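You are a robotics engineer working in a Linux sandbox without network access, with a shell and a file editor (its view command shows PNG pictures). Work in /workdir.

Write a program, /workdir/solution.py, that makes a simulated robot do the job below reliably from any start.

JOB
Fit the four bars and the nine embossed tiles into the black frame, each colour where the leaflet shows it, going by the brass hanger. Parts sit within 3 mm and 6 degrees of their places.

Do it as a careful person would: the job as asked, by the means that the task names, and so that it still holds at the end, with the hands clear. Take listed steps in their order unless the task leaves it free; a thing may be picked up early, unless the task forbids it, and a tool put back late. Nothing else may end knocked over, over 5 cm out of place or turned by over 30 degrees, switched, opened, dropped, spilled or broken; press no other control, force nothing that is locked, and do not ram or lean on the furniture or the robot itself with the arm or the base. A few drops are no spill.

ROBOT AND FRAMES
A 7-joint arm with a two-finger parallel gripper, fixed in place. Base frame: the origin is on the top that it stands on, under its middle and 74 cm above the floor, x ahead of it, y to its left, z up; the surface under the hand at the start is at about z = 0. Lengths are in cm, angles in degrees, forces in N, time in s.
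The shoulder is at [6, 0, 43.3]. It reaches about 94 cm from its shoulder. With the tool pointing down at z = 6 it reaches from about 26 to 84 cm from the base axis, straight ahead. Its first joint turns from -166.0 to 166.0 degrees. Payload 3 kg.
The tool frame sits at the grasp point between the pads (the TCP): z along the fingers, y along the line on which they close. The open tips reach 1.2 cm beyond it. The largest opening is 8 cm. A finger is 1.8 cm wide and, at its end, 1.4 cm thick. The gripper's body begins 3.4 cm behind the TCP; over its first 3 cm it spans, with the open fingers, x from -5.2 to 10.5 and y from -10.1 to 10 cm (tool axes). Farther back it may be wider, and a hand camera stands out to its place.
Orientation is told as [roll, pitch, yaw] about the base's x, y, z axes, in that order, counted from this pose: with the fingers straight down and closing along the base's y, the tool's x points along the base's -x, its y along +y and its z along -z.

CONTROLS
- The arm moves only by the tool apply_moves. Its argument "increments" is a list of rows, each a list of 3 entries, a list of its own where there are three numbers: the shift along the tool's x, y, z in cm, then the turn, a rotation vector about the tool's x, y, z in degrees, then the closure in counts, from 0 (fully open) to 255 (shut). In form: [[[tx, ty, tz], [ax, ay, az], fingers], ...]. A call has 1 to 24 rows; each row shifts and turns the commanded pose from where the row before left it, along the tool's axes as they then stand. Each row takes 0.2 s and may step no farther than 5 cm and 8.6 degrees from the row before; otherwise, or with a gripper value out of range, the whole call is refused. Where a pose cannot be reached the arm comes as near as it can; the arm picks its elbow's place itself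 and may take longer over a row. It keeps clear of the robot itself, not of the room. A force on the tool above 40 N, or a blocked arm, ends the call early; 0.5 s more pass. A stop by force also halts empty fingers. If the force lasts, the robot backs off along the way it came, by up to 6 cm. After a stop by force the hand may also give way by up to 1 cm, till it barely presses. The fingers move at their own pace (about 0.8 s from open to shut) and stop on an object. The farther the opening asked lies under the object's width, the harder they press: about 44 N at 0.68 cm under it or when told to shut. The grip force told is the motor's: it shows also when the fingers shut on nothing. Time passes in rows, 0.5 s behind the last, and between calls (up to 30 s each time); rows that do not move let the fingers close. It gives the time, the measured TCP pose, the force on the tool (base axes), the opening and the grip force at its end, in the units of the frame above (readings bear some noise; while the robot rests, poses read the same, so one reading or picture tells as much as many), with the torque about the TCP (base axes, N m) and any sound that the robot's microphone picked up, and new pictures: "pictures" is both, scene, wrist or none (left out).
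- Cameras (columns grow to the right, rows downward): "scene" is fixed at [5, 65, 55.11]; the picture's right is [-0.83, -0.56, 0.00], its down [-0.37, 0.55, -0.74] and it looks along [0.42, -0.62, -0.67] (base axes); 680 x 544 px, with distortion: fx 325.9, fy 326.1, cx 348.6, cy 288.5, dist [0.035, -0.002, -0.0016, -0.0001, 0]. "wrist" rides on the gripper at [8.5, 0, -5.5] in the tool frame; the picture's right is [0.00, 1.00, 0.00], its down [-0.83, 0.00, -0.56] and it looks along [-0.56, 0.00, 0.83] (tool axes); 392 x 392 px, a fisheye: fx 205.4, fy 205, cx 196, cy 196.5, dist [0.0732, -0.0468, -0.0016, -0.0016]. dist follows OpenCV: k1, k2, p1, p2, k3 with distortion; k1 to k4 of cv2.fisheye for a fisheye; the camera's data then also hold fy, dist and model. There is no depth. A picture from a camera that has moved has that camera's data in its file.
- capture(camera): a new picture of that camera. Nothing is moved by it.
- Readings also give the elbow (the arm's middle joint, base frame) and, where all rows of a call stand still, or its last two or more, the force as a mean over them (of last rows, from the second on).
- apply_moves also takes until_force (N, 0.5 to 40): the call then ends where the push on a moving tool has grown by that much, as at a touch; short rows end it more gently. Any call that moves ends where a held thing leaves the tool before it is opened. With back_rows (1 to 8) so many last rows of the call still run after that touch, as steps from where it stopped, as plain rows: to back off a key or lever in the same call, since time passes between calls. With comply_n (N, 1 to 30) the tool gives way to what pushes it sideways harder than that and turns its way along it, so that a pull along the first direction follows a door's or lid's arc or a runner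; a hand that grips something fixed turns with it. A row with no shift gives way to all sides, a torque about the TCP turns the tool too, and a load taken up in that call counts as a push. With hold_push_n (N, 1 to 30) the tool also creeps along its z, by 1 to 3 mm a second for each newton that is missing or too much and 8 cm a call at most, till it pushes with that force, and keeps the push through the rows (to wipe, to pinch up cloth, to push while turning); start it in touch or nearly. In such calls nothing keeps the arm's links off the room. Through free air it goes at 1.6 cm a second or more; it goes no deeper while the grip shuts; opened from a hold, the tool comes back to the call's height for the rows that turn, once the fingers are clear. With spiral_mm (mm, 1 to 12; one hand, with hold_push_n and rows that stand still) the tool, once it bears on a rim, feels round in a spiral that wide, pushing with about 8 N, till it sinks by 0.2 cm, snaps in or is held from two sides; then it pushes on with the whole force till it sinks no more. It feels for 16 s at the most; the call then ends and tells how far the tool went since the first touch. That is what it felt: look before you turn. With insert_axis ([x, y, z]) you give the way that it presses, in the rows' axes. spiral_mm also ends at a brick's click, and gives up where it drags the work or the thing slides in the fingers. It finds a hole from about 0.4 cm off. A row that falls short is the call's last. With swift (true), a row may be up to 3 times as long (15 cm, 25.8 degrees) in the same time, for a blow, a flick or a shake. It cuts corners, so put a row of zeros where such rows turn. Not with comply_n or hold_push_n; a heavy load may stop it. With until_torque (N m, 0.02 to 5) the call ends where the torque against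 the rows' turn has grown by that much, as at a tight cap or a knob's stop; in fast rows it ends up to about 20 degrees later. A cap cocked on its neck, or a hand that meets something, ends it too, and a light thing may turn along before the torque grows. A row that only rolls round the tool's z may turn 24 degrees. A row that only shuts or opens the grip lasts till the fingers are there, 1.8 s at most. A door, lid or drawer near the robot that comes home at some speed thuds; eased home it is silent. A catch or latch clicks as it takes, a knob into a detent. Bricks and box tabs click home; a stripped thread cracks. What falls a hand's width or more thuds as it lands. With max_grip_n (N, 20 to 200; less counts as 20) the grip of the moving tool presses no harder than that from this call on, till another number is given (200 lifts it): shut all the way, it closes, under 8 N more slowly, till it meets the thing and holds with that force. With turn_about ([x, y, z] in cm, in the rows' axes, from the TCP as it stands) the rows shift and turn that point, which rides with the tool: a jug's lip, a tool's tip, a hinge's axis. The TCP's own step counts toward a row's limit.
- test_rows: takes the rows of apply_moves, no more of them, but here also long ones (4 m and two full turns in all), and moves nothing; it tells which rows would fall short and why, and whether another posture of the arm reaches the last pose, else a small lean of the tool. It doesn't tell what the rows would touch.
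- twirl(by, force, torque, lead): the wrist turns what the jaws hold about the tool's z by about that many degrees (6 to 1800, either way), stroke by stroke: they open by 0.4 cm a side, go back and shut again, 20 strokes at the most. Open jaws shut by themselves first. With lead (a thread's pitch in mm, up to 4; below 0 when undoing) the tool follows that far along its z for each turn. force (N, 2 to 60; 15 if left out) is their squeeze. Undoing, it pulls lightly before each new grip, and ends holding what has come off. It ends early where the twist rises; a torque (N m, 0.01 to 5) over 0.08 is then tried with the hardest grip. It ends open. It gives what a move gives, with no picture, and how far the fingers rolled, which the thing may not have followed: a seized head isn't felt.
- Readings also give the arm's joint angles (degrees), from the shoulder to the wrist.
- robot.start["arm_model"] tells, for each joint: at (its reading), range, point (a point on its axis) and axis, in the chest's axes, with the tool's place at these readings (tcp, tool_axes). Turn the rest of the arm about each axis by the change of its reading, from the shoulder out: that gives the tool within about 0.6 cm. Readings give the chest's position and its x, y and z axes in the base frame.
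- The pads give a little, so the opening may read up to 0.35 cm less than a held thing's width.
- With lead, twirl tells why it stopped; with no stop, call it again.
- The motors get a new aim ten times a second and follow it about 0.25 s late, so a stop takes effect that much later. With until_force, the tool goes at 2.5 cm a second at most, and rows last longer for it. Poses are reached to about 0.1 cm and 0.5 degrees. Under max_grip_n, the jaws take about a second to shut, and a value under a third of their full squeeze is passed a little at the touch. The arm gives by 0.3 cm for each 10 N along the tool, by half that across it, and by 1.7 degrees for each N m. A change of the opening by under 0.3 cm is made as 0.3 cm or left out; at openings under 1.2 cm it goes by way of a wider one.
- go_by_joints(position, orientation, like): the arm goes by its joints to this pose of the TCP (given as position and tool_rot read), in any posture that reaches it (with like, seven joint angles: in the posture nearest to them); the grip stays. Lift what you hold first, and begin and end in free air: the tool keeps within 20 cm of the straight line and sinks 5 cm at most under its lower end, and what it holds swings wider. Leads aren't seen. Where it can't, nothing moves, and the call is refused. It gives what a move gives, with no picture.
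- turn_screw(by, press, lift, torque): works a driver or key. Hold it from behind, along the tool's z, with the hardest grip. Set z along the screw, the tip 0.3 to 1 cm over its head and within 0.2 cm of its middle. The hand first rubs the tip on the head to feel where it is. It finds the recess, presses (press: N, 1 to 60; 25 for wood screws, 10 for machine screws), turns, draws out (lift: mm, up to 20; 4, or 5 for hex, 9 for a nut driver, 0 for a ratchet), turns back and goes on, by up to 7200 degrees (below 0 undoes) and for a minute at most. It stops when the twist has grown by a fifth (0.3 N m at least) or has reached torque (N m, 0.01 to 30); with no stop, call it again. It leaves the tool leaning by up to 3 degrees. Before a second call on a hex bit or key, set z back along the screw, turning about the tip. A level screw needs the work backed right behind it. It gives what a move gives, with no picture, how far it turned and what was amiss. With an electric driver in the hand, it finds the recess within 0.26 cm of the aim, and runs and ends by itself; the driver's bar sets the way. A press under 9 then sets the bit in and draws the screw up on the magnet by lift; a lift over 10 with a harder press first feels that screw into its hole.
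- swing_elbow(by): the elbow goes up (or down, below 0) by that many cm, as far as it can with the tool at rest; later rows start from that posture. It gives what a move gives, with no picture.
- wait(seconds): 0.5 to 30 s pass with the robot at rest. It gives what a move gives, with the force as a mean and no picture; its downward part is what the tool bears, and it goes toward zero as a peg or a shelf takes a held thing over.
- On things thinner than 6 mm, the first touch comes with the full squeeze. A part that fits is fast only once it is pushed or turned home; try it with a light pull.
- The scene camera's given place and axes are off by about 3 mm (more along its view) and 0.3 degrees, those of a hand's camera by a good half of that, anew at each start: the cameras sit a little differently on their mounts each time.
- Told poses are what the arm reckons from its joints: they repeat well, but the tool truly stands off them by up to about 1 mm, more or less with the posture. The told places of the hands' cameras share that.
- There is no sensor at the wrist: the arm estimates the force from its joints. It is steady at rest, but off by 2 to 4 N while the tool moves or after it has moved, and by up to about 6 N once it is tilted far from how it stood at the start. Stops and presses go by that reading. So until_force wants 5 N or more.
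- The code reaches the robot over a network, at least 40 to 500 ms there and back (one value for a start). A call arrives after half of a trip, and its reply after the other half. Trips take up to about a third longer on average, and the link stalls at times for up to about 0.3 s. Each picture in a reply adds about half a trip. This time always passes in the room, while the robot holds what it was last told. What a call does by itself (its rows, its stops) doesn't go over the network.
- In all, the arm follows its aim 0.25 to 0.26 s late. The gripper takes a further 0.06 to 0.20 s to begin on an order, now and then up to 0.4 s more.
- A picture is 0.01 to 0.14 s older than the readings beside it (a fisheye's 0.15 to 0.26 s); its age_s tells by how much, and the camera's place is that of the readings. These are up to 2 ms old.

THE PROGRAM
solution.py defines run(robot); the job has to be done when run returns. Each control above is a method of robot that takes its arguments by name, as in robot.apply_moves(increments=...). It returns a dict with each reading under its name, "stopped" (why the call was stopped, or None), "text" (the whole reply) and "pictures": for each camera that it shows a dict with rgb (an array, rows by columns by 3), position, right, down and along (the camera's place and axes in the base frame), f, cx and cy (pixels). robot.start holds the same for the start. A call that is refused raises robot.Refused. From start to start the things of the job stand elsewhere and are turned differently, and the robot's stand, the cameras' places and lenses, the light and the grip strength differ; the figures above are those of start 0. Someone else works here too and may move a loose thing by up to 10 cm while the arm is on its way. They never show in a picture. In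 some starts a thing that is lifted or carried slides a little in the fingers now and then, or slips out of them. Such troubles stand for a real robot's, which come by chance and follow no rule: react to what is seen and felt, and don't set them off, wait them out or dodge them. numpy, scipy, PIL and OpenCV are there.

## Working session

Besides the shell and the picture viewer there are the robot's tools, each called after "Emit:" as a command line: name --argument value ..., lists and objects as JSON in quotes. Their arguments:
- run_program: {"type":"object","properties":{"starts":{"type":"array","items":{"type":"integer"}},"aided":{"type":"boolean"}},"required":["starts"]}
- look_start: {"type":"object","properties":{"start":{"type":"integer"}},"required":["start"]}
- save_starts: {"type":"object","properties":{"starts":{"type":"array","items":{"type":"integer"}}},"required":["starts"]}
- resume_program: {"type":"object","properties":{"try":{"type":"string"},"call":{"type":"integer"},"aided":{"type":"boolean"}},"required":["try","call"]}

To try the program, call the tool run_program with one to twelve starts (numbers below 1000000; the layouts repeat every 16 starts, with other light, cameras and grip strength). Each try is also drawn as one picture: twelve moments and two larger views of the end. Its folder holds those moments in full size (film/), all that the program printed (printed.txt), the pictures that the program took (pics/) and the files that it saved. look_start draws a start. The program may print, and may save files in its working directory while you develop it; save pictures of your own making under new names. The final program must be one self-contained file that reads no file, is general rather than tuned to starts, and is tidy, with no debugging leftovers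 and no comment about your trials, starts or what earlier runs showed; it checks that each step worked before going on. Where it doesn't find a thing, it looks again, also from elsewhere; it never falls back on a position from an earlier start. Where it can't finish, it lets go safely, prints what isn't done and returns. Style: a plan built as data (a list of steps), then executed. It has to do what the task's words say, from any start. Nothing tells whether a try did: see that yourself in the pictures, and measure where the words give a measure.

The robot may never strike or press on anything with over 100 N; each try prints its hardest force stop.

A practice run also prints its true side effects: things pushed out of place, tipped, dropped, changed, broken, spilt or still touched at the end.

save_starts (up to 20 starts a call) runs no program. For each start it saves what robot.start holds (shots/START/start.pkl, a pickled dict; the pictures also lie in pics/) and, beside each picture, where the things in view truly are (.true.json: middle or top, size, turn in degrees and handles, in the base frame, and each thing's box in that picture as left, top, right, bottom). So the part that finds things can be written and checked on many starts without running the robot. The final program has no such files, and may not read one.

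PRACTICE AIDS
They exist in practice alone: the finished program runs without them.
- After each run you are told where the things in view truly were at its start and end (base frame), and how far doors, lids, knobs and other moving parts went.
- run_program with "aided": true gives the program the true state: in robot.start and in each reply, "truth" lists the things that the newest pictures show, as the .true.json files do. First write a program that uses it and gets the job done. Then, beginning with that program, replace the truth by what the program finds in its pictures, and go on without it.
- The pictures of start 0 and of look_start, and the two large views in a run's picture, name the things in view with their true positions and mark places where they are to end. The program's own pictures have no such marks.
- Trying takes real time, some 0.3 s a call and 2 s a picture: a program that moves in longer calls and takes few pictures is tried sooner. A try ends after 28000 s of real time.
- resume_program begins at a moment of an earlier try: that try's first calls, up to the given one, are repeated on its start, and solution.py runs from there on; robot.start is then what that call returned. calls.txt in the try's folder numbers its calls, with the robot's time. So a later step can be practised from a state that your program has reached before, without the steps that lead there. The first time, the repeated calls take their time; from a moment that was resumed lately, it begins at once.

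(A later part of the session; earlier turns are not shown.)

```bash
cd /workdir && cat src/e_job.py
```

```text
# ---------------------------------------------------------------- skills

class Job:
    def __init__(self, robot):
        self.camera, self.bench = Camera(), Bench()
        self.arm = Arm(robot, self.bench.room)
        self.held = self.grip = self.origin = None
        self.unchecked = None       # a part that was let go in the frame and not yet seen or felt to sit home
        self.shaken = False         # something has gone wrong since the last survey
        self.layout = None
        self.overview, self.surveys = [], 0
        self.shunned = []       # grasps that were tried in vain

    # ------------------------------------------------------------ getting about

    @property
    def hand(self):
        return (self.held.width, self.held, self.grip) if self.held else (max(self.arm.opening, self.arm.asked),)

    def go(self, *stops, **options):
        if not self.arm.move(*stops, **options):
            raise Failed(self.arm.reading["stopped"] or "the arm fell short")

    def look(self, *stops):
        self.go(*stops, rest=3, picture=True)
        return View(self.camera, self.arm.reading["pictures"]["wrist"], self.arm.tool, self.arm.opening)

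    def route(self, goal, hand=None, before=(), after=(), slack=0.0, arm=None):
        """Stops that lead to the goal, clear of everything and within reach along with those before and after; or None."""
        arm = arm or self.arm
        routes = self.bench.routes([arm.aim, *before][-1], goal, *(hand or self.hand))
        return next((stops for stops in itertools.islice(routes, 5) if arm.reaches([*before, *stops, *after], slack)), None)

    def any_route(self, goal):
        """Stops that lead to the goal, if need be with less margin or after unfolding the arm; or None."""
        stops = self.route(goal) or self.route(goal, slack=0.7)
        if stops is None:
            self.unfold()
        return stops or self.route(goal, slack=0.7)

    def sure_route(self, goal):
        stops = self.any_route(goal)
        if stops is None:
            raise Failed("no clear way for the hand")
        return stops

    def swing(self, goals, swivel=0):
        """Takes the hand up to one of the goals in free air and the arm into a plain posture; tells whether it did."""
        arm = self.arm

        def passable(T):
            return self.bench.spare(T, *self.hand, margins=SWINGING) >= least

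        for rise in (0, 2, 2, 2):
            stops = [raised(arm.aim, rise)]
            if rise and not (arm.aim[2, 3] < 16 and self.bench.clear([arm.aim, *stops], *self.hand, margins=LEAST)
                             and arm.move(*stops, step=1)):
                break
            least = min(self.bench.spare(arm.aim, *self.hand, margins=SWINGING) - 0.1, 0)
            if any(arm.swing(T, swivel, passable) for T in goals):
                note("unfolded", rise, swivel, offsets(arm.aim @ TOOL_DOWN).round(), np.round(arm.posture))  # dev
                return True
        note("not unfolded", np.round(arm.posture))  # dev
        return False

    def unfold(self, near=None):
        """Swings the hand upright over the middle of the table, about as far to the side as it is, or as a pose is."""
        near = self.arm.aim if near is None else near
        y = np.clip(near[1, 3], self.bench.ends[0] + 28, self.bench.ends[1] - 28)
        return self.swing([tool_pose((x, y, z), yaw) for x, z in ((38, 19), (37, 24), (33, 17))
                           for yaw in (np.clip(yaw_and_lean(near)[0], -45, 180), 60, 0)])

    def take_stance(self, T, swivel):
        return self.swing([T], swivel) or any(self.unfold(near) and self.swing([T], swivel) for near in (None, T))

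    def back_off(self):
        """Lets go and draws the hand up."""
        if self.arm.asked == 0 and self.arm.opening > 0.5:
            self.arm.grip(min(self.arm.opening + 0.8, FULL_OPENING))
        self.held = self.grip = None
        self.arm.move(backed(self.arm.aim, max(8 - self.arm.aim[2, 3], 0)), step=2)

    # ------------------------------------------------------------ looking

    def take_stock(self):
        """Looks over the whole table and finds the leaflet, the frame and the loose parts."""
        self.survey()
        leaflet = self.bench.leaflet
        if leaflet.pose is None:
            self.camera.balance(self.overview)
            self.bench.ends = table_ends(self.overview)
            note("ends", self.bench.ends)  # dev
        found = find_leaflet(leaflet, self.overview)
        leaflet.pose = leaflet.pose if found is None else found
        if leaflet.pose is None:
            raise Failed("the leaflet is not in sight")
        self.find_frame()
        self.find_parts()

    def survey(self):
        """Pictures of the whole table from above; each survey takes them from other places than the last."""
        shift, yaw = ((0, 0), (-6, 20), (6, -20))[self.surveys % 3]
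        self.surveys += 1
        right, left = self.bench.ends
        places = [tool_pose((x, np.clip(y + shift, right + 17, left - 17), 25), yaw, 12)
                  for x, y in ((35, -8), (35, 12), (32, 34), (28, 54))]
        if self.arm.aim[1, 3] > 23:
            places.reverse()
        self.arm.asked = FULL_OPENING
        if self.bench.leaflet.pose is None:
            self.go(raised(self.arm.aim, max(29 - self.arm.aim[2, 3], 1)))
            self.overview = [self.look(place) for place in places]
        else:
            self.overview = [self.look(*self.sure_route(place)) for place in places]

    def find_frame(self):
        """Finds the frame in the survey; where it is new there, studies it for its hanger and the camera's error."""
        bench, frame = self.bench, self.bench.frame
        guesses = [guess for _, guess in sweep(frame, self.overview, bench.open_ground)[:3]]
        if frame.pose is not None:
            guesses = [frame.pose] + [frame.turned_like(guess, frame.pose) for guess in guesses]
        fits = [fit_edges(FRAME_WALLS, guess, self.overview, guess, FRAME_SPREAD, (), (5, 3, 2), bench.fitted)
                for guess in guesses]
        T, support = max(fits, key=lambda fit: fit[1], default=(None, 0))
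        note("frame in survey", np.array([fit[1] for fit in fits]))  # dev
        if support < 0.6:
            raise Failed("the frame is not in sight")
        if bench.hanger_seen and apart(T, frame.pose) < 0.6 and abs(wrap(heading(T) - heading(frame.pose))) < 3:
            return
        bench.hanger_seen = False
        bench.put_frame(T)
        views = []
        for yaw in azimuth(T) + np.array([-70, 5, 80, 155]):
            stops = self.route(tool_pose((*T[:2, 3], 11), yaw) @ pose((-2.5, 0, 0)))
            if stops:
                views.append(self.look(*stops))
        if len(views) < 2:
            raise Failed("the frame can't be seen from all round")
        T, support = fit_edges(FRAME_WALLS, T, views, moved_to(levelled(T), z=0), FRAME_SPREAD, (),
                               (8, 5, 3, 2, 1.5), bench.fitted, (0.2,) * 3 + (0.25,) * 3)
        turn = hanger_turn(T, views)
        note("frame", len(views), offsets(T), support, self.camera.error)  # dev
        if support < 0.72 or turn is None:
            raise Failed("the frame's hanger is not in sight")
        bench.hanger_seen = True
        bench.put_frame(T @ turn)

    def find_parts(self):
        """Finds the loose parts in the survey, those of plain colours first."""
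        bench = self.bench
        loose = sorted((part for part in bench.parts if part.slot is None), key=lambda part: part.kind not in HUES)
        for part in loose:
            part.pose = None
        rough = {}
        record('survey', views=self.overview, frame=bench.frame.pose, leaflet=bench.leaflet.pose, slots=[p.slot for p in bench.parts])  # dev
        for part in loose:
            if part.kind not in rough:
                rough[part.kind] = sweep(part, self.overview, bench.open_ground)
            guesses = ((contrast, guess) for contrast, guess in rough[part.kind]
                       if bench.vacant(part, raised(guess, 1.05 * (part.shape is TILE))))      # it may lie on fitted tiles
            sightings = []
            for contrast, guess in itertools.islice(guesses, 4):
                seen = sight_lying(part, self.overview, guess, np.array(LOOSE_SPREAD[part.shape]), bench.solids())
                if bench.vacant(part, seen.pose) and contrast * seen.grade > (0.1 if part.shape is TILE else 0.06):
                    sightings.append(Sighting(seen.pose, contrast * seen.grade))
            part.pose = best_of(sightings).pose
            note(part.name, part.pose is not None and offsets(part.pose), np.array([f.grade for f in sightings]))  # dev

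    def read_leaflet(self):
        T = self.bench.leaflet.pose
        for ahead, aside, pitch in ((-6, -15, -10), (-8, -12, 0), (-4, -18, -15)):
            stops = self.any_route(levelled(T) @ tool_pose((ahead, aside, 17.5), 0, pitch))
            self.layout = stops and read_leaflet(T, self.look(*stops))
            if self.layout:
                return
        raise Failed("the leaflet can't be read")

    def see_frame(self, view):
        """Brings the frame's pose up to date from a close picture."""
        frame, fitted = self.bench.frame, self.bench.fitted
        flat = moved_to(levelled(frame.pose), z=0)
        loose = [(part.shape, part.pose) for part in self.bench.parts if part.slot is None and part.pose is not None]
        record('frame', view=view, flat=flat, solids=self.bench.solids(frame))  # dev
        T, support = max((fit_edges(FRAME_WALLS, flat, [view], flat, FRAME_SPREAD, loose, reaches, fitted)
                          for reaches in ((3, 2, 1.5), (7, 5, 3, 2, 1.5))), key=lambda fit: fit[1])
        note("  frame", offsets(inverse(frame.pose) @ T), support)  # dev
        if support < 0.66:
            raise Failed("the frame is not where it was")
        self.bench.put_frame(T)

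    def see_grip(self, view):
        """Measures how the part lies in the fingers."""
        part, solids = self.held, self.bench.solids(self.held)
        model = Thing("grey", TILE) if part.kind == "silver" else part      # held, its face mirrors the dark hand
        guess, spread = view.tool @ self.grip, np.array(HELD_SPREAD)
        record('grip', view=view, part=part, guess=guess, solids=solids)  # dev
        sightings = [sight(model, [view], guess, guess, spread * (0.3, 1, 0.3, 1, 0.3, 1), solids)]
        for wider, favour in ((1, 0.85), ((2.5, 1, 2, 1, 2.5, 1), 0.75)):      # it may have slid, a little or a lot
            slid = sight_near(model, [view], guess, spread * wider, solids)
            oddness = np.sum((offsets(inverse(guess) @ slid.pose)[::2] / (1.5, 1.5, 20)) ** 2)
            sightings.append(Sighting(slid.pose, favour * slid.grade / (1 + oddness ** 2)))
        seen = best_of(sightings)
        note("  grip", offsets(inverse(guess) @ seen.pose), np.array([s.grade for s in sightings]))  # dev
        if seen.grade < 0.12:
            raise Failed(f"the {part.name} is not seen in the fingers")
        part.pose, self.grip = seen.pose, inverse(view.tool) @ seen.pose

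    def looks_seated(self, part, view):
        """Whether a fitted part plainly sits home, and not with an edge caught on a wall."""
        place, solids = self.bench.frame.pose @ part.slot, self.bench.solids(part)
        record('seat', view=view, part=part, place=place, solids=solids)  # dev
        T, support = fit_edges(part.shape, place, [view], place, SEATED_SPREAD, solids, (4, 3, 2, 1.5))
        off = inverse(place) @ T
        highest = carry(off, part.shape.corners)[:, 2].max() - part.shape.high[2]
        seated = support > 0.5 and np.abs(off[:2, 3]).max() < 0.27
        note("  seat", part.name, offsets(off), support, highest)  # dev
        if part.shape is not TILE:
            return seated and highest < 0.45
        home = sight(part, [view], place, place, np.multiply(SEATED_SPREAD, (1, 1, 0.1, 0.2, 0.2, 1)), solids)
        caught = best_of(sight(part, [view], guess, guess, np.multiply(SEATED_SPREAD, (1.5, 1.5, 0.2, 0.7, 0.7, 1)), solids)
                         for guess in (place @ turn @ ON_EDGE for turn in part.turns))
        note("  home or caught", home.grade, caught.grade)  # dev
        return seated and highest < 0.3 and caught.grade < 0.85 * home.grade

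    # ------------------------------------------------------------ handling

    def approach(self, arm, part, way, known):
        """The stops up to a part, if the arm can follow them and the whole transfer after them; else None."""
        lift, release = lifted(part, way.grasp, way.grip), raised(way.goal, way.drop) @ inverse(way.grip)
        key = np.r_[arm.posture, way.grasp.ravel()].tobytes()
        if key not in known:
            known[key] = self.route(backed(way.grasp, LOOK_BACK), (max(self.arm.opening, way.opening),),
                                    after=[way.grasp, lift], arm=arm)
        return known[key] and self.route(hovering(part, way.goal, way.grip), (part.width, part, way.grip), [
            *known[key], way.grasp, lift], [release, backed(release, LOOK_AFTER)], arm=arm) and known[key]

    def choose(self, part, goals):
        """The best way to bring a part to one of the goals, and the stops up to the part; or None twice.

        Where the joints are the hindrance, the arm swings into a better posture for it."""
        arm, known, stances, swings = self.arm, {}, {}, 0
        tolls = {None: 2 * arm.twisted, **SWING_TOLLS}
        streams = itertools.tee(itertools.islice(transfers(self.bench, part, goals, arm.aim, self.shunned), 240), len(tolls))
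        options = [zip(ways, itertools.repeat(swivel)) for ways, swivel in zip(streams, tolls)]
        for way, swivel in heapq.merge(*options, key=lambda option: option[0].cost + tolls[option[1]]):
            if swivel is not None:
                key = way.grasp.tobytes(), swivel
                if key not in stances:
                    ready = ready_pose(self.bench, way.grasp)
                    stances[key] = ready is not None and arm.imagined(ready, swivel)
                if swings > 3 or not stances[key] or not self.approach(stances[key], part, way, known):
                    continue
                swings += 1
                self.take_stance(stances[key].aim, swivel)
                stances[key] = None
            if stops := self.approach(arm, part, way, known):
                return way, stops
        return None, None

    def pick(self, part, goals):
        """Takes a part in a way that suits one of the goals and gives that goal; None if there is no such way."""
        arm, bench = self.arm, self.bench
        for _ in range(4):
            way, approach = self.choose(part, goals())
            if way is None:
                return None
            note(part.name, offsets(way.hold @ TOOL_DOWN), way.opening, way.drop, arm.reading["time_s"])  # dev
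            self.shunned.append(way.grasp)
            arm.asked = way.opening
            view = self.look(*approach)
            self.shunned.pop()
            spread = np.multiply(LOOSE_SPREAD[part.shape], (0.6, 0.6, 0.6, 0.8, 0.8, 0.6))
            record('close', view=view, part=part, guess=way.source, solids=bench.solids(part))  # dev
            seen = sight_lying(part, [view], way.source, spread, bench.solids(part))
            note("  seen", offsets(inverse(way.source) @ seen.pose), tilt(seen.pose), seen.grade, np.round(arm.reading["joint angles"]))  # dev
            if seen.grade < 0.2 or apart(seen.pose, way.source) > 1.2:
                raise Failed(f"the {part.name} is not where it was")
            part.pose = self.origin = seen.pose
            grasp = seen.pose @ way.hold
            lift = lifted(part, grasp, way.grip)
            if bench.clear([arm.aim, backed(grasp, 3.5), grasp], way.opening, margins=LEAST) and arm.reaches([grasp, lift], 1.0):
                break
        else:
            return None
        self.shunned.append(grasp)
        self.go(backed(grasp, 3.5))
        self.go(grasp, step=0.5, until_force=8)
        arm.grip(0)
        if not arm.holds(part):
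            raise Failed(f"the fingers missed the {part.name}")
        self.shunned.pop()
        self.held, self.grip, part.pose = part, way.grip, None
        self.go(lift, step=1.5)
        return way.goal

    def shift(self, part):
        """Moves a loose part to free ground, where it is easier to take and in no one's way; tells whether it did."""
        note("staging", part.name)  # dev
        spot = self.pick(part, lambda: self.bench.free_spots(part, part.pose, self.overview)[:9:4])
        if spot is not None:
            self.set_down([spot])
        return spot is not None

    def insert(self, slot):
        """Eases the held part into its place in the frame and lets go."""
        arm, part, bench = self.arm, self.held, self.bench
        aside = pose((2.2 if part.shape is DARK_BAR else 0, 0, 0))      # so that its end shows against the floor
        for attempt in range(4):
            view = self.look(*self.sure_route(hovering(part, bench.frame.pose @ slot @ aside, self.grip)))
            self.see_grip(view)
            self.see_frame(view)
            goal = bench.frame.pose @ slot
            drop = lowest_drop(bench, part, goal, self.grip, np.arange(0.1, 1.05, 0.1), LEAST)
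            if drop is None:
                raise Failed(f"the {part.name} lies askew in the fingers")
            went_in = self.ease_in(goal, drop, attempt)
            if not arm.holds(part):
                raise Failed(f"the {part.name} has left the fingers")
            if went_in:
                arm.grip(release_opening(part))
                self.held = self.grip = None
                part.slot, part.pose, self.unchecked = slot, goal, part
                return
            self.go(raised(arm.aim, 1.5), step=0.7)
        raise Failed(f"the {part.name} does not go in")

    def ease_in(self, goal, drop, attempt):
        """One try to get the held part down to where it is let go; each try leads with another corner."""
        arm, part = self.arm, self.held
        push = np.array([1, 1]) * (-1 if part.shape is TILE else 1)      # bars and tiles nudge the frame opposite ways
        corners = sorted(itertools.product((1, -1), repeat=2), key=lambda corner: -push @ goal[:2, :2] @ corner)
        for corner in corners[attempt:] + corners[:attempt]:
            stops = [T @ inverse(self.grip) for T in entry(part, goal, corner)]
            stops = [moved_to(stops[0], z=arm.aim[2, 3] + 0.2), *stops]
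            if self.bench.clear([arm.aim, *stops], part.width, part, least=-0.05, margins=LEAST) and arm.reaches(stops, 1.2):
                break
        else:
            corner = None  # dev
            stops = [raised(goal, RIM - FLOOR + height) @ inverse(self.grip) for height in (1, 0.3)]
        self.go(*stops[:2], step=1)
        if not all(arm.move(stop, step=0.15, turn=3, until_force=12) for stop in stops[2:]):
            note("  entry stopped", corner, np.array(arm.reading["wrist_force"]))  # dev
            return False
        bottom = moved_to(stops[-1], z=(raised(goal, drop) @ inverse(self.grip))[2, 3])
        for sways in ((), (0, -0.12, 0.12, -0.2, 0.2, 0)):
            arm.move(*[raised(arm.aim, -0.12) @ pose((sway, 0, 0)) for sway in sways], step=0.05)
            arm.move(bottom, step=0.15, until_force=5)
            left = arm.tool[2, 3] - bottom[2, 3]
            note("  in", corner, drop, left, np.array(arm.reading["wrist_force"]))  # dev
            if left < (0.15 if part.shape is TILE else 0.3):
                return True
            if not arm.holds(part):
                break
        return False

    def set_down(self, spots):
        """Puts the held part down on the first of the spots that the hand can get to."""
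        arm, part = self.arm, self.held
        now, floor = arm.aim @ self.grip, -0.3
        for goal in [part.turned_like(spot, now) @ turn for turn in part.turns for spot in spots]:
            drop = lowest_drop(self.bench, part, goal, self.grip, (0.05, 0.3, 0.5), LEAST)
            stops = drop and self.route(hovering(part, goal, self.grip), after=[goal @ inverse(self.grip)], slack=0.5)
            if stops:
                self.go(*stops)
                floor = carry(goal, part.shape.corners)[:, 2].min() + drop - 0.3
                break
        note("set down", offsets(arm.aim @ self.grip))  # dev
        arm.move(raised(arm.aim, floor - carry(arm.aim @ self.grip, part.shape.corners)[:, 2].min()), step=0.3, until_force=5)
        part.pose = arm.tool @ self.grip
        self.back_off()

    def let_go(self):
        """Puts down what the fingers still hold, on free ground or where it came from, and draws the hand up."""
        part = self.held
        if part:
            self.arm.move(rest=3)
            if self.arm.holds(part):
                self.arm.move(lifted(part, self.arm.aim, self.grip), step=1.5)
            if self.arm.holds(part):
                self.set_down([*self.bench.free_spots(part, self.arm.aim, self.overview)[:12:3], self.origin])
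        self.back_off()

    def feels_seated(self, part, slot):
        """Presses a part down with the shut fingers and tells whether its top is then as high as it should be."""
        arm = self.arm
        for shift in (0,) if part.shape is TILE else (-PITCH, PITCH):
            top = self.bench.frame.pose @ slot @ pose((shift, 0, part.shape.high[2]))
            tips = (top @ spin(yaw) @ pose(turn=(0, pitch, 0)) @ TOOL_DOWN for pitch in (0, 15, -15) for yaw in range(0, 360, 90))
            arm.asked = 0
            for tip in tips:
                touch = backed(tip, 0.8)
                stops = self.bench.spare(touch, 0, part) > 0 and self.route(backed(tip, 5.5), after=[touch], slack=0.7)
                if stops:
                    break
            else:
                raise Failed(f"the {part.name} can't be reached")
            self.go(*stops, rest=3)
            arm.move(backed(tip, 0.6), step=0.2, until_force=10)
            proud = (arm.tool @ pose((0, 0, 1.2)))[2, 3] - top[2, 3]
            note("  press", part.name, proud)  # dev
            self.back_off()
            if abs(proud) > 0.3:
                return False
        return True

    def confirm(self, part, views):
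        """Makes sure, by sight or else by touch, that a fitted part sits home; if not, it counts as loose again."""
        if not any(self.looks_seated(part, view) for view in views) and not self.feels_seated(part, part.slot):
            part.slot = None
            raise Failed(f"the {part.name} does not sit in its place")
        self.unchecked = None

    # ------------------------------------------------------------ the steps

    def fit(self, kind, slot):
        """Fits a part of this kind at this pose in the frame's axes."""
        bench = self.bench
        for part in bench.fitted:
            if apart(part.slot, slot) < 0.5:
                if part is self.unchecked:
                    self.confirm(part, [])
                return
        parts = [part for part in bench.parts if part.kind == kind and part.slot is None and part.pose is not None]
        if not parts:
            raise Failed("the part is not in sight")
        place = bench.frame.pose @ slot
        part = min(parts, key=lambda part: apart(part.pose, place))
        off = np.abs(offsets(inverse(place) @ part.turned_like(part.pose, place)))
        if (off < (0.5, 0.5, 0.5, 12, 12, 7)).all() and self.feels_seated(part, slot):      # it has fallen into its place
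            part.slot, part.pose = slot, place
            return
        movable = [part, *bench.neighbours(part)[:2]]
        while (goal := self.pick(part, lambda: [bench.frame.pose @ slot])) is None:
            shifted = next((other for other in movable if self.shift(other)), None)
            if shifted is None:
                self.shunned.clear()
                raise Failed(f"there is no way to take the {part.name}")
            movable = [] if shifted is part else [other for other in movable if other is not shifted]
        self.insert(inverse(bench.frame.pose) @ goal)
        self.shunned.clear()
        view = self.look(backed(self.arm.aim, LOOK_AFTER))
        self.see_frame(view)
        self.confirm(part, [view])

    def inspect(self):
        """Checks from two sides that every tile still sits in its place."""
        T, views = self.bench.frame.pose, []
        self.arm.asked = FULL_OPENING
        for yaw in azimuth(T) + np.array([0, 90]):
            views.append(self.look(*self.sure_route(tool_pose((*T[:2, 3], 12), yaw) @ pose((-2.5, 0, 0)))))
            self.see_frame(views[-1])
        for part in self.bench.parts:
            if part.shape is TILE and part.slot is not None:
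                self.confirm(part, views)

    def recover(self):
        self.let_go()
        self.take_stock()
        self.shaken = False

    def retire(self):
        """Leaves the hand empty and well clear of everything."""
        self.let_go()
        if self.arm.aim[2, 3] < 18 and not self.unfold():
            raise Failed("no clear way for the hand")
```

```bash
cd /workdir && cat src/b_vision.py
```

```text
# ---------------------------------------------------------------- pictures

HUES = {"red": (0, 13, 13, 0.5), "orange": (26, 13, 13, 0.66), "yellow": (50, 13, 15, 0.6), "green": (106, 22, 35, 0.4),
        "teal": (182, 22, 42, 0.42), "blue": (227, 22, 30, 0.42), "purple": (270, 22, 52, 0.33),
        "pink": (327, 22, 42, 0.28)}      # hue, its range on a tile's face and on its shaded sides, least saturation
COLOURS = [*HUES, "silver"]


def above(values, level, softness):
    return np.clip(0.5 + (values - level) / (2 * softness), 0, 1)


def blur(image, width):
    return cv2.GaussianBlur(image, (0, 0), width)


def sample(image, pixels):
    """The image's values at any stack of (column, row) places."""
    pixels = np.asarray(pixels, np.float32)
    flat = np.resize(pixels, (-(-pixels.size // 2048), 1024, 2))
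    values = cv2.remap(image, flat, None, cv2.INTER_LINEAR).reshape((-1,) + image.shape[2:])
    return values[:pixels.size // 2].reshape(pixels.shape[:-1] + image.shape[2:])


def grid(xs, ys, z=0.0):
    return np.stack(np.broadcast_arrays(np.asarray(xs)[:, None], np.asarray(ys)[None], z), -1)


class Camera:
    """What is learnt about the hand camera in a run: its colour cast and the error of its told place."""

    def __init__(self):
        self.white = np.ones(3, np.float32)
        self.error = np.zeros(6)

    def balance(self, views):
        """Takes the brightest neutral area, the leaflet's paper, for white."""
        pixels = np.concatenate([view.raw[view.clear > 0] for view in views])
        least = pixels.min(1)
        self.white = np.median(pixels[least >= np.percentile(least, 98.5)], 0)


class View:
    """One fisheye picture of the hand camera."""

    def __init__(self, camera, picture, tool, opening):
        self.camera, self.tool = camera, tool
        self.raw = picture["rgb"].astype(np.float32) / 255
        self.linear = self.raw ** 1.8
        self.unlined = cv2.morphologyEx(self.linear, cv2.MORPH_CLOSE, np.ones((3, 3)))      # without engraved lines
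        self.told = pose(picture["position"])
        axes = np.transpose([picture[name] for name in ("right", "down", "along")])
        self.told[:3, :3] = Rotation.from_matrix(axes).as_matrix()
        self.focal = np.array([picture["f"], picture["fy"]])
        self.middle = np.array([picture["cx"], picture["cy"]])
        self.angles = np.linspace(0, 1.3, 600)
        self.radii = self.angles * np.polyval([*picture["dist"][3::-1], 1], self.angles ** 2)
        self.clear = self.free_pixels(opening)
        self.maps = {}

    @property
    def pose(self):
        return self.told @ pose(*self.camera.error.reshape(2, 3))

    def project(self, points, camera_pose=None):
        T = self.pose if camera_pose is None else camera_pose
        seen = (points - T[:3, 3]) @ T[:3, :3]
        aside = np.hypot(seen[..., 0], seen[..., 1]) + 1e-9
        radius = np.interp(np.arctan2(aside, seen[..., 2]), self.angles, self.radii, right=9)
        return seen[..., :2] * (radius / aside)[..., None] * self.focal + self.middle

    def rays(self, pixels):
        aside = (pixels - self.middle) / self.focal
        angle = np.interp(np.linalg.norm(aside, axis=-1, keepdims=True), self.radii, self.angles)
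        return np.concatenate([unit(aside) * np.sin(angle), np.cos(angle)], -1) @ self.pose[:3, :3].T

    def cast(self, solids, pixels):
        """For each pixel: how far off the nearest of the (shape, pose) solids is, and which face of which."""
        rays, eye = self.rays(pixels).reshape(-1, 3), self.pose[:3, 3]
        depth, face = np.full(len(rays), np.inf), np.full(len(rays), -1.0)
        for number, (shape, T) in enumerate(solids, 1):
            far, which = shape.cast((eye - T[:3, 3]) @ T[:3, :3], rays @ T[:3, :3])
            face = np.where(far < depth, 10000 * number + which, face)
            depth = np.minimum(far, depth)
        return depth.reshape(pixels.shape[:-1]), face.reshape(pixels.shape[:-1])

    def free_pixels(self, opening):
        """1 where the picture shows the room, 0 on the hand and outside the lens's circle."""
        rows, columns = self.raw.shape[:2]
        pixels = grid(np.arange(0.5, rows, 2), np.arange(0.5, columns, 2))[..., 1::-1]
        hand = [(HAND, self.tool)] + [(FINGER, T) for T in finger_poses(self.tool, opening)]
        free = np.isinf(self.cast(hand, pixels)[0]) & (np.linalg.norm((pixels - self.middle) / self.focal, axis=-1) < 1.03)
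        free = cv2.resize(free.astype(np.float32), (columns, rows), interpolation=cv2.INTER_NEAREST)
        return cv2.erode(free, np.ones((5, 5)), borderValue=0)

    def shows(self, pixels):
        return sample(self.clear, pixels) > 0.99

    def likeness(self, kind, shaded=False):
        """For each pixel, from 0 to 1: how much it looks like that kind of thing."""
        if (kind, shaded) not in self.maps:
            rgb = blur(self.raw, 0.7) / self.camera.white
            hue, saturation, value = cv2.split(cv2.cvtColor(rgb, cv2.COLOR_RGB2HSV))
            if kind in HUES:
                middle, *ranges, least = HUES[kind]
                like = above(-np.abs(wrap(hue - middle)), -ranges[shaded], 4) * above(saturation, least, 0.06)
            elif kind == "silver":
                grain = blur(np.abs(np.log((value + 0.05) / (blur(value, 2) + 0.05))), 2.5)
                like = above(-saturation, -0.14, 0.04) * above(value, 0.33, 0.08) * (0.4 + 0.6 * above(grain, 0.025, 0.012))
            elif kind == "grey":
                like = above(-saturation, -0.2, 0.08)
            elif kind == "paper":
                like = above(-saturation, -0.1, 0.05) * above(value, 0.6, 0.1)
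            elif kind == "wood":
                like = above(-np.abs(hue - 35), -16, 4) * above(saturation, 0.16, 0.04)
            elif kind == "pale":
                like = above(np.log(rgb[..., 0] + rgb[..., 1] + 0.1), 0.4, 0.5)
            else:
                like = above(-np.log(value + 0.05), 0.7, 0.6)
                if kind == "dark":      # these bars are reddish, unlike shadows
                    like = (0.3 + 0.7 * like) * above(-value, -0.6, 0.1) * (0.3 + 0.7 * above(-np.abs(wrap(hue - 2)), -25, 5))
            self.maps[kind, shaded] = like.astype(np.float32)
        return self.maps[kind, shaded]


# ---------------------------------------------------------------- finding things

FLAT_SPREAD = (1, 1, 0.01, 0.01, 0.01, 3)      # how far a pose may be off: x, y, z, then the turns about them
FRAME_SPREAD = (1, 1, 0.03, 0.1, 0.1, 5)
LOOSE_SPREAD = {TILE: (0.5, 0.5, 0.4, 7, 7, 12), DARK_BAR: (1, 0.4, 0.3, 0.01, 4, 3), PALE_BAR: (1, 0.4, 0.3, 0.01, 4, 3)}
HELD_SPREAD = (0.5, 0.05, 0.3, 0.7, 5, 0.5)
SEATED_SPREAD = (0.15, 0.15, 0.3, 3, 3, 2)


def table_ends(views):
    """How far to the right and to the left the table's wood is seen to reach; beyond that are the walls."""
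    ys, wooden = np.arange(-70, 120, 0.5), []
    for view in views:
        pixels = view.project(grid(np.arange(26, 42), ys))
        red, _, blue = np.log(sample(blur(view.raw, 1), pixels) + 0.02).T
        warmth, seen = np.median(red - blue, 1), view.shows(pixels).mean(0) > 0.7
        wooden.extend(ys[seen & (warmth > np.percentile(warmth[seen], 90) - 0.17)])
    return min(wooden), max(wooden)


def sweep(thing, views, searched):
    """Contrasts and rough poses of a thing that lies flat, best first, from a top view of the searched ground."""
    cell, shape = 0.25, thing.shape
    origin, level, period, step = {FRAME: (0, 1.5, 90, 3), TILE: (BOARD + 1.1, 0, 90, 15),
                                   DARK_BAR: (BOARD + 0.6, -0.1, 180, 3), PALE_BAR: (BOARD + 0.6, 0.1, 180, 3)}[shape]
    ground = grid(np.arange(5, 66, cell), np.arange(-42, 88, cell), origin + level)
    total, weights = 0, 1e-9
    for view in views:
        pixels = view.project(ground)
        weight = view.shows(pixels) * (20 / np.linalg.norm(ground - view.pose[:3, 3], axis=-1)) ** 8
        total, weights = total + weight * sample(view.likeness(thing.kind), pixels), weights + weight
    top_view = (total / weights).astype(np.float32)
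    span = np.arange(-13, 13.1, cell)
    scores = []
    for yaw in range(0, period, step):
        points = carry(spin(-yaw), grid(span, span, level).reshape(-1, 3))
        gap = shape.distance(points)
        beside = (gap > 0.5) & (gap < 1.4)
        inside, left, right = [cv2.filter2D(top_view, -1, (mask / mask.sum()).reshape(len(span), -1))
                               for mask in (gap < 0, beside & (points[:, 1] > 0), beside & (points[:, 1] < 0))]
        scores.append(inside - np.maximum(left, right))
    best, yaws = np.max(scores, 0), np.argmax(scores, 0) * step
    best[(cv2.erode(weights, np.ones((9, 9))) < 1e-4) | ~searched(ground)] = 0
    peaks = np.argwhere((best > 0.08) & (best == cv2.dilate(best, np.ones((11, 11)))))
    return [(best[i, j], pose((*ground[i, j, :2], origin), (0, 0, yaws[i, j])))
            for i, j in sorted(peaks, key=lambda peak: -best[*peak])]


def outline_match(thing, poses, views, width):
    """For a stack of poses: the contrast across the thing's outline, and the share of the outline in sight."""
    shape = TILE_FACE if thing.kind in ("silver", "grey") else thing.figure      # its sides mirror what lies round it
    pick = slice(None, None, -(-len(shape.points) // 160))
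    points, normals = shape.points[pick], [normal[pick] for normal in shape.normals]
    inner, outer = [carry(poses, points + side * width * sum(normals)) for side in (-1, 1)]
    total = seen = outline = 0
    for view in views:
        eye = carry(inverse(poses), view.pose[None, :3, 3])
        first, second = [((eye - points) * normal).sum(-1) > 0 for normal in normals]
        pixels = view.project(inner), view.project(outer)
        counted = (first != second) & view.shows(pixels[0]) & view.shows(pixels[1])
        likes, colours = [[sample(image, p) for p in pixels] for image in (view.likeness(thing.kind, True), view.raw)]
        step = np.minimum(np.linalg.norm(colours[0] - colours[1], axis=-1), 0.25)
        total += ((np.minimum(likes[0] - likes[1], 0.6) + 1.6 * step) * counted).sum(-1)
        seen, outline = seen + counted.sum(-1), outline + (first != second).sum(-1)
    return total / (seen + 0.1 * outline), seen / outline


def search(thing, views, guess, spread, widths=(0.55, 0.45, 0.35, 0.3, 0.25, 0.2, 0.15, 0.12), count=400):
    """The pose near a guess whose outline suits the pictures best, by ever narrower random trials."""
    random = np.random.default_rng(0)
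    spread = np.asarray(spread, float)
    middle, scatter = np.zeros(6), np.eye(6)
    for width in widths:
        trials = random.multivariate_normal(middle, scatter, count)
        poses = guess @ pose((trials * spread)[:, :3], (trials * spread)[:, 3:])
        merit = outline_match(thing, poses, views, width)[0] - 0.004 * (trials ** 2).sum(1)
        best = trials[np.argsort(-merit)[:30]]
        middle, scatter = best.mean(0), 1.3 * np.cov(best.T) + 0.002 * np.eye(6)
    return guess @ pose(*(middle * spread).reshape(2, 3))


def edge_marks(shape, T, view, solids, reach):
    """Edge samples that show free of other edges, and where, in which direction and how plainly they are found."""
    points = carry(T, shape.points)
    pixels = view.project(points)
    across = unit(view.project(points + 0.01 * shape.tangents @ T[:3, :3].T) - pixels)[:, ::-1] * (1, -1)
    numbers = np.flatnonzero(view.shows(pixels + 2 * across) & view.shows(pixels - 2 * across))
    if len(numbers):
        probes = pixels[numbers, None] + across[numbers, None] * np.array([-3, -0.05, 0.05, 3])[:, None]
        depth, face = view.cast([(shape, T)] + solids, probes)
        in_front = np.abs(depth[:, 1:3].min(1) - np.linalg.norm(points[numbers] - view.pose[:3, 3], axis=1)) < 0.4
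        own = np.round(face / 10000) == 1
        face = np.where((own[:, 1] != own[:, 2])[:, None] & own, 0, face)
        numbers = numbers[in_front & (face[:, 0] == face[:, 1]) & (face[:, 1] != face[:, 2]) & (face[:, 2] == face[:, 3])]
    pixels, across = pixels[numbers], across[numbers]
    if not len(numbers):
        return shape.points[numbers], pixels, across, np.zeros(0)
    if shape is TILE:       # its face is patterned: the outermost step is the edge
        across *= np.sign(((pixels - view.project(carry(T, np.array([[0, 0, 1.0]])))) * across).sum(1, keepdims=True))
    shift, strength = find_steps(view.unlined if shape is TILE else view.linear, pixels, across, reach, shape is TILE)
    return shape.points[numbers], pixels + shift[:, None] * across, across, strength


def find_steps(image, pixels, across, reach, outermost):
    """How far across from each pixel the colour makes a step, and how plain the step is, from 0 to 1."""
    steps, rows = np.arange(-reach - 1.5, reach + 1.6, 0.5), np.arange(len(pixels))
    lines, ahead = pixels[:, None] + steps[:, None] * across[:, None], across[:, None, ::-1] * (-1, 1)
    profile = np.mean([sample(image, lines + shift * ahead) for shift in (-2, -1, 0, 1, 2)], 0)
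    slope = np.linalg.norm(profile[:, 4:] - profile[:, :-4], axis=-1)
    peaks = slope[:, 1:-1] * (slope[:, 1:-1] >= slope[:, :-2]) * (slope[:, 1:-1] > slope[:, 2:])
    merit = peaks * np.exp(-(steps[3:-3] / reach) ** 2)
    if outermost:
        farther = np.maximum.accumulate(peaks[:, :0:-1], axis=1)[:, ::-1]
        merit[:, :-1] *= np.where(farther > 0.3 * peaks[:, :-1], 0.1, 1)
    at = 1 + merit.argmax(1)
    before, peak, after = slope[rows, at - 1], slope[rows, at], slope[rows, at + 1]
    shift = steps[at + 2] + 0.25 * np.clip((after - before) / np.maximum(2 * peak - before - after, 1e-6), -1, 1)
    return shift, peaks.any(1) * np.clip(peak / (np.linalg.norm(profile[rows, at + 2], axis=-1) + 0.05) / 0.4, 0, 1)


def fit_edges(shape, start, views, prior, spread, solids=(), reaches=(4, 2.5, 2, 1.5), riders=(), camera_spread=None):
    """Moves a pose, and if asked the camera's error too, till the shape's edges lie on those in the pictures.
    Riders are parts that go along with it. Gives the pose and the share of the samples that found an edge close by."""
    camera = views[0].camera
    values = offsets(inverse(prior) @ start)
    if camera_spread:
        values, spread = np.r_[values, camera.error], [*spread, *camera_spread]

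    def marks_in(view, T):
        marks = [edge_marks(shape, T, view, [*solids, *((part.shape, T @ part.slot) for part in riders)], reach)]
        for part in riders:
            if part.shape is not TILE:      # tiles have too much play to tell
                others = [(shape, T), *solids, *((other.shape, T @ other.slot) for other in riders if other is not part)]
                points, *rest = edge_marks(part.figure, T @ part.slot, view, others, reach)
                marks.append((carry(part.slot, points), *rest))
        return [np.concatenate(column) for column in zip(*marks)]

    def misses(values):
        T = prior @ pose(values[:3], values[3:6])
        if camera_spread:
            camera.error = values[6:]
        return np.concatenate([((view.project(carry(T, points)) - found) * across).sum(1)
                               for view, (points, found, across, _) in zip(views, marks)])

    for reach in reaches:
        marks = [marks_in(view, prior @ pose(values[:3], values[3:6])) for view in views]
        strength = np.concatenate([mark[3] for mark in marks])
        miss = misses(values)
        slopes = np.array([(misses(values + step) - miss) / 0.01 for step in 0.01 * np.diag(spread)])
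        change = np.zeros(len(values))
        for leeway in np.geomspace(reach, reach / 5, 8):
            weighted = slopes * strength ** 2 / (1 + ((miss + change @ slopes) / leeway) ** 2)
            change = -np.linalg.solve(weighted @ slopes.T + 0.5 * np.eye(len(values)),
                                      weighted @ miss + 0.5 * values / spread)
        values = values + change * spread
        miss = misses(values)
    return prior @ pose(values[:3], values[3:6]), np.sum((np.abs(miss) < 0.8) & (strength > 0.25)) / (len(miss) + 5)


@dataclass
class Sighting:
    pose: np.ndarray
    grade: float        # from 0 to 1: how well the pictures bear it out


def best_of(sightings):
    return max(sightings, key=lambda sighting: sighting.grade, default=Sighting(None, 0))


def sight(thing, views, start, prior, spread, solids, favour=1.0):
    T, support = fit_edges(thing.figure, start, views, prior, spread, solids, (3, 2, 1.5))
    return Sighting(T, favour * support * outline_match(thing, T[None], views, 0.2)[0][0])


def sight_near(thing, views, guess, spread, solids):
    return best_of(sight(thing, views, start, guess, spread, solids)
                   for start in (guess, search(thing, views, guess, spread)))


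def sight_lying(part, views, guess, spread, solids):
    """A loose part near a guess: flat on the table, a board or another thing, or leaning from one on to the other."""
    shape, view = part.shape, min(views, key=lambda view: apart(view.pose, guess))

    def lowered(T, ground):
        ray = T[:3, 3] - view.pose[:3, 3]
        return pose(ray * (ground - carry(T, shape.corners)[:, 2].min()) / ray[2]) @ T

    def gap(T):
        return min([other.distance(carry(inverse(at) @ T, shape.points)).min() for other, at in solids if apart(at, T) < 21],
                   default=9)

    tops = tops_under(shape, guess, solids)
    free = [sight_near(part, views, start, spread, solids) for start in [guess, *(lowered(guess, top) for top in tops)]]
    sightings = [Sighting(seen.pose, seen.grade * (1.1 if gap(seen.pose) < 0.25 else 0.4)) for seen in free]
    T = best_of(free).pose
    wood = wood_share(part, T, view, solids)
    grounds = {0: np.interp(wood, (0.5, 0.92), (0.4, 1.1)), BOARD: np.interp(wood, (0.75, 0.95), (1.1, 0.5))}
    rests = [(levelled(rough), ground, FLAT_SPREAD, favour) for ground, favour in (grounds | dict.fromkeys(tops, 1.1)).items()
             for rough in ((T, guess) if shape is TILE else (T,))]
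    if shape is TILE:
        leans = [(T, tilt(T) > 8)] + [(levelled(T) @ turn @ pose(turn=(0, 12, 0)), 0.85 * (wood > 0.5)) for turn in part.turns]
    else:
        leans = [(levelled(T) @ pose(turn=(0, slope, 0)), 1) for slope in (-3.7, 3.7)]
    if 0.15 < wood < 0.96:
        rests += [(lean, 0, spread * (1, 1, 0.1, 0.5, 0.2, 1), favour) for lean, favour in leans]
    for rough, ground, leeway, favour in rests:
        if favour > 0.5:
            start = lowered(rough, ground)
            found = start if shape is TILE else search(part, views, start, np.multiply(leeway, 0.6), (0.4, 0.25, 0.15), 200)
            sightings.append(sight(part, views, found, start, leeway, solids, favour))
    DEBUG.append((wood, sightings))  # dev
    return best_of(Sighting(seen.pose, seen.grade * np.interp(gap(seen.pose), (-0.5, -0.25), (0.4, 1))) for seen in sightings)


def tops_under(shape, T, solids):
    """The heights at which the solids would bear a part that came down at T."""
    tops = set()
    for other, at in solids:
        points = carry(inverse(at) @ T, shape.points)[:, None, :2]
        under = ((points > other.bulk[:, 0, :2]) & (points < other.bulk[:, 1, :2])).all(-1).any(0)
        tops.update(np.round((at[2, 3] + other.bulk[under, 1, 2]) / 0.2) * 0.2)
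    return sorted(tops)


def wood_share(part, T, view, solids):
    """How much of the nearest ground that shows round a part is the bare table."""
    points = part.shape.points
    rings = np.array([carry(levelled(T), points + np.sign(points) * distance) for distance in (0.8, 1.5, 2.2)])
    pixels = view.project(rings * (1, 1, 0))
    bare = view.shows(pixels) & np.isinf(view.cast([(part.shape, T)] + solids, pixels)[0])
    return np.mean([0.6, *sample(view.likeness("wood"), pixels)[bare & (bare.cumsum(0) == 1)]])


def hanger_turn(T, views, scale=1.0, height=1.45):
    """The quarter turn that points the x axis of a frame at T to its hanger, or None where that is not plain."""
    angles = np.radians(np.arange(-100, 101, 10))
    ring = 0.6 * np.stack([np.cos(angles), np.sin(angles), 0 * angles], -1)
    rings = scale * (ring + grid([9.45], [0, -1.9, 1.9], height)[0, :, None])
    scores = []
    for side in range(4):
        contrasts = []
        for view in views:
            pixels = view.project(carry(T @ spin(90 * side), rings))
            colours = np.log(sample(view.raw, pixels) + 0.05)
            _, green, blue = (colours[0] - colours[1:]).T
            if view.shows(pixels).all():
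                contrasts.append(np.percentile((green - blue + 0.5 * np.abs(green)).min(1), 40))
        scores.append(np.mean(contrasts) if contrasts else 0)
    second, best = np.sort(scores)[-2:]
    note("hanger", np.array(scores))  # dev
    return spin(90 * np.argmax(scores)) if best > max(0.08, 2.5 * second) else None


def find_leaflet(leaflet, views):
    feet = pose(grid(np.arange(36, 64), np.arange(-15, 60, 1.5), 0.5).reshape(-1, 3))
    best, guess = 0, None
    for yaw in range(-20, 21, 4):
        poses = feet @ spin(yaw) @ pose(turn=(0, LEAFLET_LEAN, 0))
        merits = np.prod(outline_match(leaflet, poses, views, 0.8), 0)
        if merits.max() > best:
            best, guess = merits.max(), poses[merits.argmax()]
    if guess is None:
        return None
    spread = (0.7, 1.5, 0.3, 1, 2, 2)
    T, support = fit_edges(LEAFLET, search(leaflet, views, guess, spread), views, guess, spread)
    note("leaflet", offsets(T), support)  # dev
    return T if support > 0.6 else None


def read_leaflet(T, view):
    """From the drawing "from above": the colour of each cell, and whether the pale bars run towards the hanger."""
    scale = 0.506
    span = np.linspace(-8.2, 8.2, 21)
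    sides = np.concatenate([carry(spin(90 * side), grid([8.2, 9.6], span)) for side in range(4)], 1)
    corner = grid(np.arange(4, 9, 0.1), np.arange(-18, -12, 0.1)).reshape(-1, 3)
    drawings = T @ pose(turn=(0, -90, 0)) @ pose(corner)
    wall, paper = [sample(view.likeness("black"), view.project(carry(drawings, scale * line))).mean(1) for line in sides]
    drawing = drawings[np.argmax(wall - paper)]
    turn = hanger_turn(drawing, [view], scale, 0)
    if turn is None or not view.shows(view.project(carry(drawing, scale * sides))).all():
        return None

    def looks(kind, points):
        return sample(view.likeness(kind), view.project(carry(drawing @ turn, scale * points))).mean()

    cells = list(itertools.product((1, 0, -1), repeat=2))
    patch = np.linspace(-1.2, 1.2, 7)
    likes = np.array([[looks(colour, grid(PITCH * row + patch, PITCH * column + patch)) for colour in COLOURS]
                      for row, column in cells])
    chosen = linear_sum_assignment(likes, maximize=True)
    stripes = grid(span * 0.8, [-PITCH / 2, PITCH / 2])
    note("cells", likes[chosen], looks("pale", stripes), looks("pale", stripes[..., [1, 0, 2]]))  # dev
    if np.sort(likes[chosen])[1] < 0.3:
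        return None
    return ({cells[cell]: COLOURS[colour] for cell, colour in zip(*chosen)},
            looks("pale", stripes) > looks("pale", stripes[..., [1, 0, 2]]))
```

```bash
cd /workdir && cat ed.py nn.sh ev.sh t33.py t34.py dev_head.py dev_tail.py dev_drop.py both.sh; ./ev.sh runs/018_start3[2-9] runs/018_start4* 2>/dev/null | head -80
```

```text
def sub(f,a,b,n=1):
    f='/workdir/src/'+{'a':'a_geometry','b':'b_vision','c':'c_arm','d':'d_bench','e':'e_job','f':'f_plan','g':'g_run'}[f]+'.py' if len(f)==1 else f
    s=open(f).read(); assert s.count(a)>=1,(f,a); assert n==0 or s.count(a)==n,(f,a,s.count(a)); open(f,'w').write(s.replace(a,b))
def cut(f,a,b,new):
    f='/workdir/src/'+{'a':'a_geometry','b':'b_vision','c':'c_arm','d':'d_bench','e':'e_job','f':'f_plan','g':'g_run'}[f]+'.py'
    s=open(f).read(); i=s.index(a); j=s.index(b,i) if b else len(s); open(f,'w').write(s[:i]+new+s[j:])
#!/bin/bash
awk -v a=$2 -v b=$3 '$1>=a && $1<=b' /workdir/runs/$1/notes.txt | grep -v -E '^ +[0-9]+     (red|orange|yellow|green|teal|blue|purple|pink|silver) tile \[.*\] \[' | grep -v -E 'leaflet \[|frame in survey' | sed 's/apply_moves stopped in row \([0-9]*\): the force on the tool changed.*/touch \1/; s/  */ /g' | cut -c1-${4:-130}
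#!/bin/bash
for r in "$@"; do echo == $r; grep -E 'DROP|MISPLACE|Trouble|press|CRASH|hardest|force stop' runs/$r/notes.txt | sed -E 's/  */ /g; s/Trouble at .fit the [a-z ]*.: /! /; s/ 0\. 0\. 0\. / /; s/ 0\. 0\. 0\. 0\. //; s/the //g; s/ is not seen in fingers/ gone/; s/pressed and wiped [a-z]* tile/wipe/; s/ \[[^]]*\]$/&/; s/does not sit in its place/out/; s/force on tool changed.*/touch/; s/ tile//' | uniq -f1 | cut -c1-70 | head -${N:-80} | tr '\n' ';'; echo; done
from lib import *
# t33.py RUN a b : calls
L=log(sys.argv[1])
for i in range(int(sys.argv[2]),int(sys.argv[3])+1):
    n,kw,r=L[i]
    if n=='test_rows' or not isinstance(r,dict): continue
    inc=kw.get('increments',[])
    print(i,n[:5],len(inc),inc and np.round(inc[0][0],2),inc and inc[0][2],{k:v for k,v in kw.items() if k.startswith('until')} or '','p',np.array(r['position']),np.round(r['tool_rot']),'F',np.array(r['wrist_force']),r['opening'],np.round(r['joint angles']),(r['stopped'] or '')[:18])
from lib import *
# t34.py RUN call kind : truth just before and after
L=log(sys.argv[1]); c=int(sys.argv[2])
for step in (-1,1):
    i=c
    while not (isinstance(L[i][2],dict) and L[i][2].get('pictures') and any(t['name'].startswith(sys.argv[3]) for t in L[i][2]['truth'])): i+=step
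    print('  truth',i,[(t['centre'],t['yaw'],t['tilt']) for t in L[i][2]['truth'] if t['name'].startswith(sys.argv[3])])
def note(*a):
    import numpy as np
    with np.printoptions(precision=2, suppress=True, linewidth=200):
        print('   ', *[round(float(x), 2) if isinstance(x, (float, np.floating)) else x for x in a])


RECORDS = []


def record(kind, **k):
    """Keeps the inputs of a vision step for offline replay."""
    def plain(v):
        if isinstance(v, View): return ('view', v.told, v.camera.white, v.camera.error)
        if isinstance(v, Thing): return ('thing', v.kind, plain(v.shape))
        if isinstance(v, Shape): return ('shape', next(n for n, s in globals().items() if s is v))
        if isinstance(v, (list, tuple)): return [plain(x) for x in v]
        return v
    RECORDS.append((kind, {n: plain(v) for n, v in k.items()}))


DEBUG = []


class _Log:
    def __init__(s, robot):
        s._r = robot; s.seen = set(); s.start = robot.start; s.Refused = robot.Refused; s.log = [('start', {}, robot.start)]
    def __getattr__(s, name):
        f = getattr(s._r, name)
        def call(**kw):
            try:
                out = f(**kw)
            except s.Refused as e:
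                s.log.append((name, kw, 'refused ' + str(e))); print('      !!', len(s.log) - 1, name, 'refused', e); raise
            s.log.append((name, kw, out))
            extra = [l for l in out['text'].split('\n') if l.split(':')[0] not in ('time_s', 'position', 'tool_rot', 'wrist_force', 'moment', 'opening', 'gripper_force', 'joint angles', 'elbow', 'chest position', 'chest axes', 'every row is in reach', 'taken', 'mean force', "joints allow a turn about the tool's z of") and not (l.startswith("hardest") and l in s.seen)]; s.seen.update(extra)
            extra = [l for l in extra if not l.startswith("stops so far")]
            if extra: print('      ##', len(s.log) - 1, name, ' | '.join(extra)[:130])
            return out
        return call
_run = run
def run(robot):
    import pickle, sys, traceback, builtins
    log = _Log(robot); lines = []; g = globals()
    def _print(*a):
        lines.append(f'{len(log.log) - 1:4d} ' + ' '.join(str(x) for x in a))
    g['print'] = _print
    try:
        _run(log)
    except Exception:
        _print('CRASH', traceback.format_exc())
    finally:
        pickle.dump(log.log, open('log.pkl', 'wb')); pickle.dump(RECORDS, open('records.pkl', 'wb')); open('notes.txt', 'w').write('\n'.join(lines) + '\n')
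        builtins.print('\n'.join(l[:150] if 'CRASH' not in l else l[-700:] for l in lines if l[5] != ' ' or 'press' in l or 'staging' in l or 'unfolded' in l)[-900:])


_insert, _ease, _done, _rng = Job.insert, Job.ease_in, set(), np.random.default_rng()
def _drop_insert(self, slot):
    key = tuple(slot[:3, 3].round())
    if key not in _done and _rng.random() < 0.0:
        _done.add(key); part = self.held
        for _ in range(5):
            off = pose((*_rng.normal(0, 1.6, 2), 0), (0, 0, _rng.normal(0, 10)))
            stops = self.route(hovering(part, self.bench.frame.pose @ slot @ off, self.grip))
            if stops:
                self.go(*stops); note('DROP', part.name, offsets(off)); self.arm.grip(part.width + 1); self.arm.grip(0); break
    return _insert(self, slot)
def _bad_ease(self, goal, drop, attempt):
    key = tuple((inverse(self.bench.frame.pose) @ goal)[:3, 3].round())
    if key not in _done:
        _done.add(key); a = _rng.uniform(0, 6.3); r = _rng.uniform(.45, .9)
        off = pose((r * np.cos(a), r * np.sin(a), 0)); note('MISPLACE', self.held.name, offsets(off))
        self.go(raised(goal @ off, 2.3) @ inverse(self.grip)); self.arm.move(raised(goal @ off, 1.3) @ inverse(self.grip), step=.2, until_force=5)
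        return True
    return _ease(self, goal, drop, attempt)
Job.insert, Job.ease_in = _drop_insert, _bad_ease
#!/bin/bash
export OMP_NUM_THREADS=1; cd /workdir; s=$1; shift
python3 $s 0 "$@" > o1.txt 2>&1 & python3 $s 1 "$@" > o2.txt 2>&1; wait; cat o1.txt o2.txt
== runs/018_start32

== runs/018_start34

== runs/018_start36

== runs/018_start39

== runs/018_start40

== runs/018_start43

== runs/018_start45

== runs/018_start46
```

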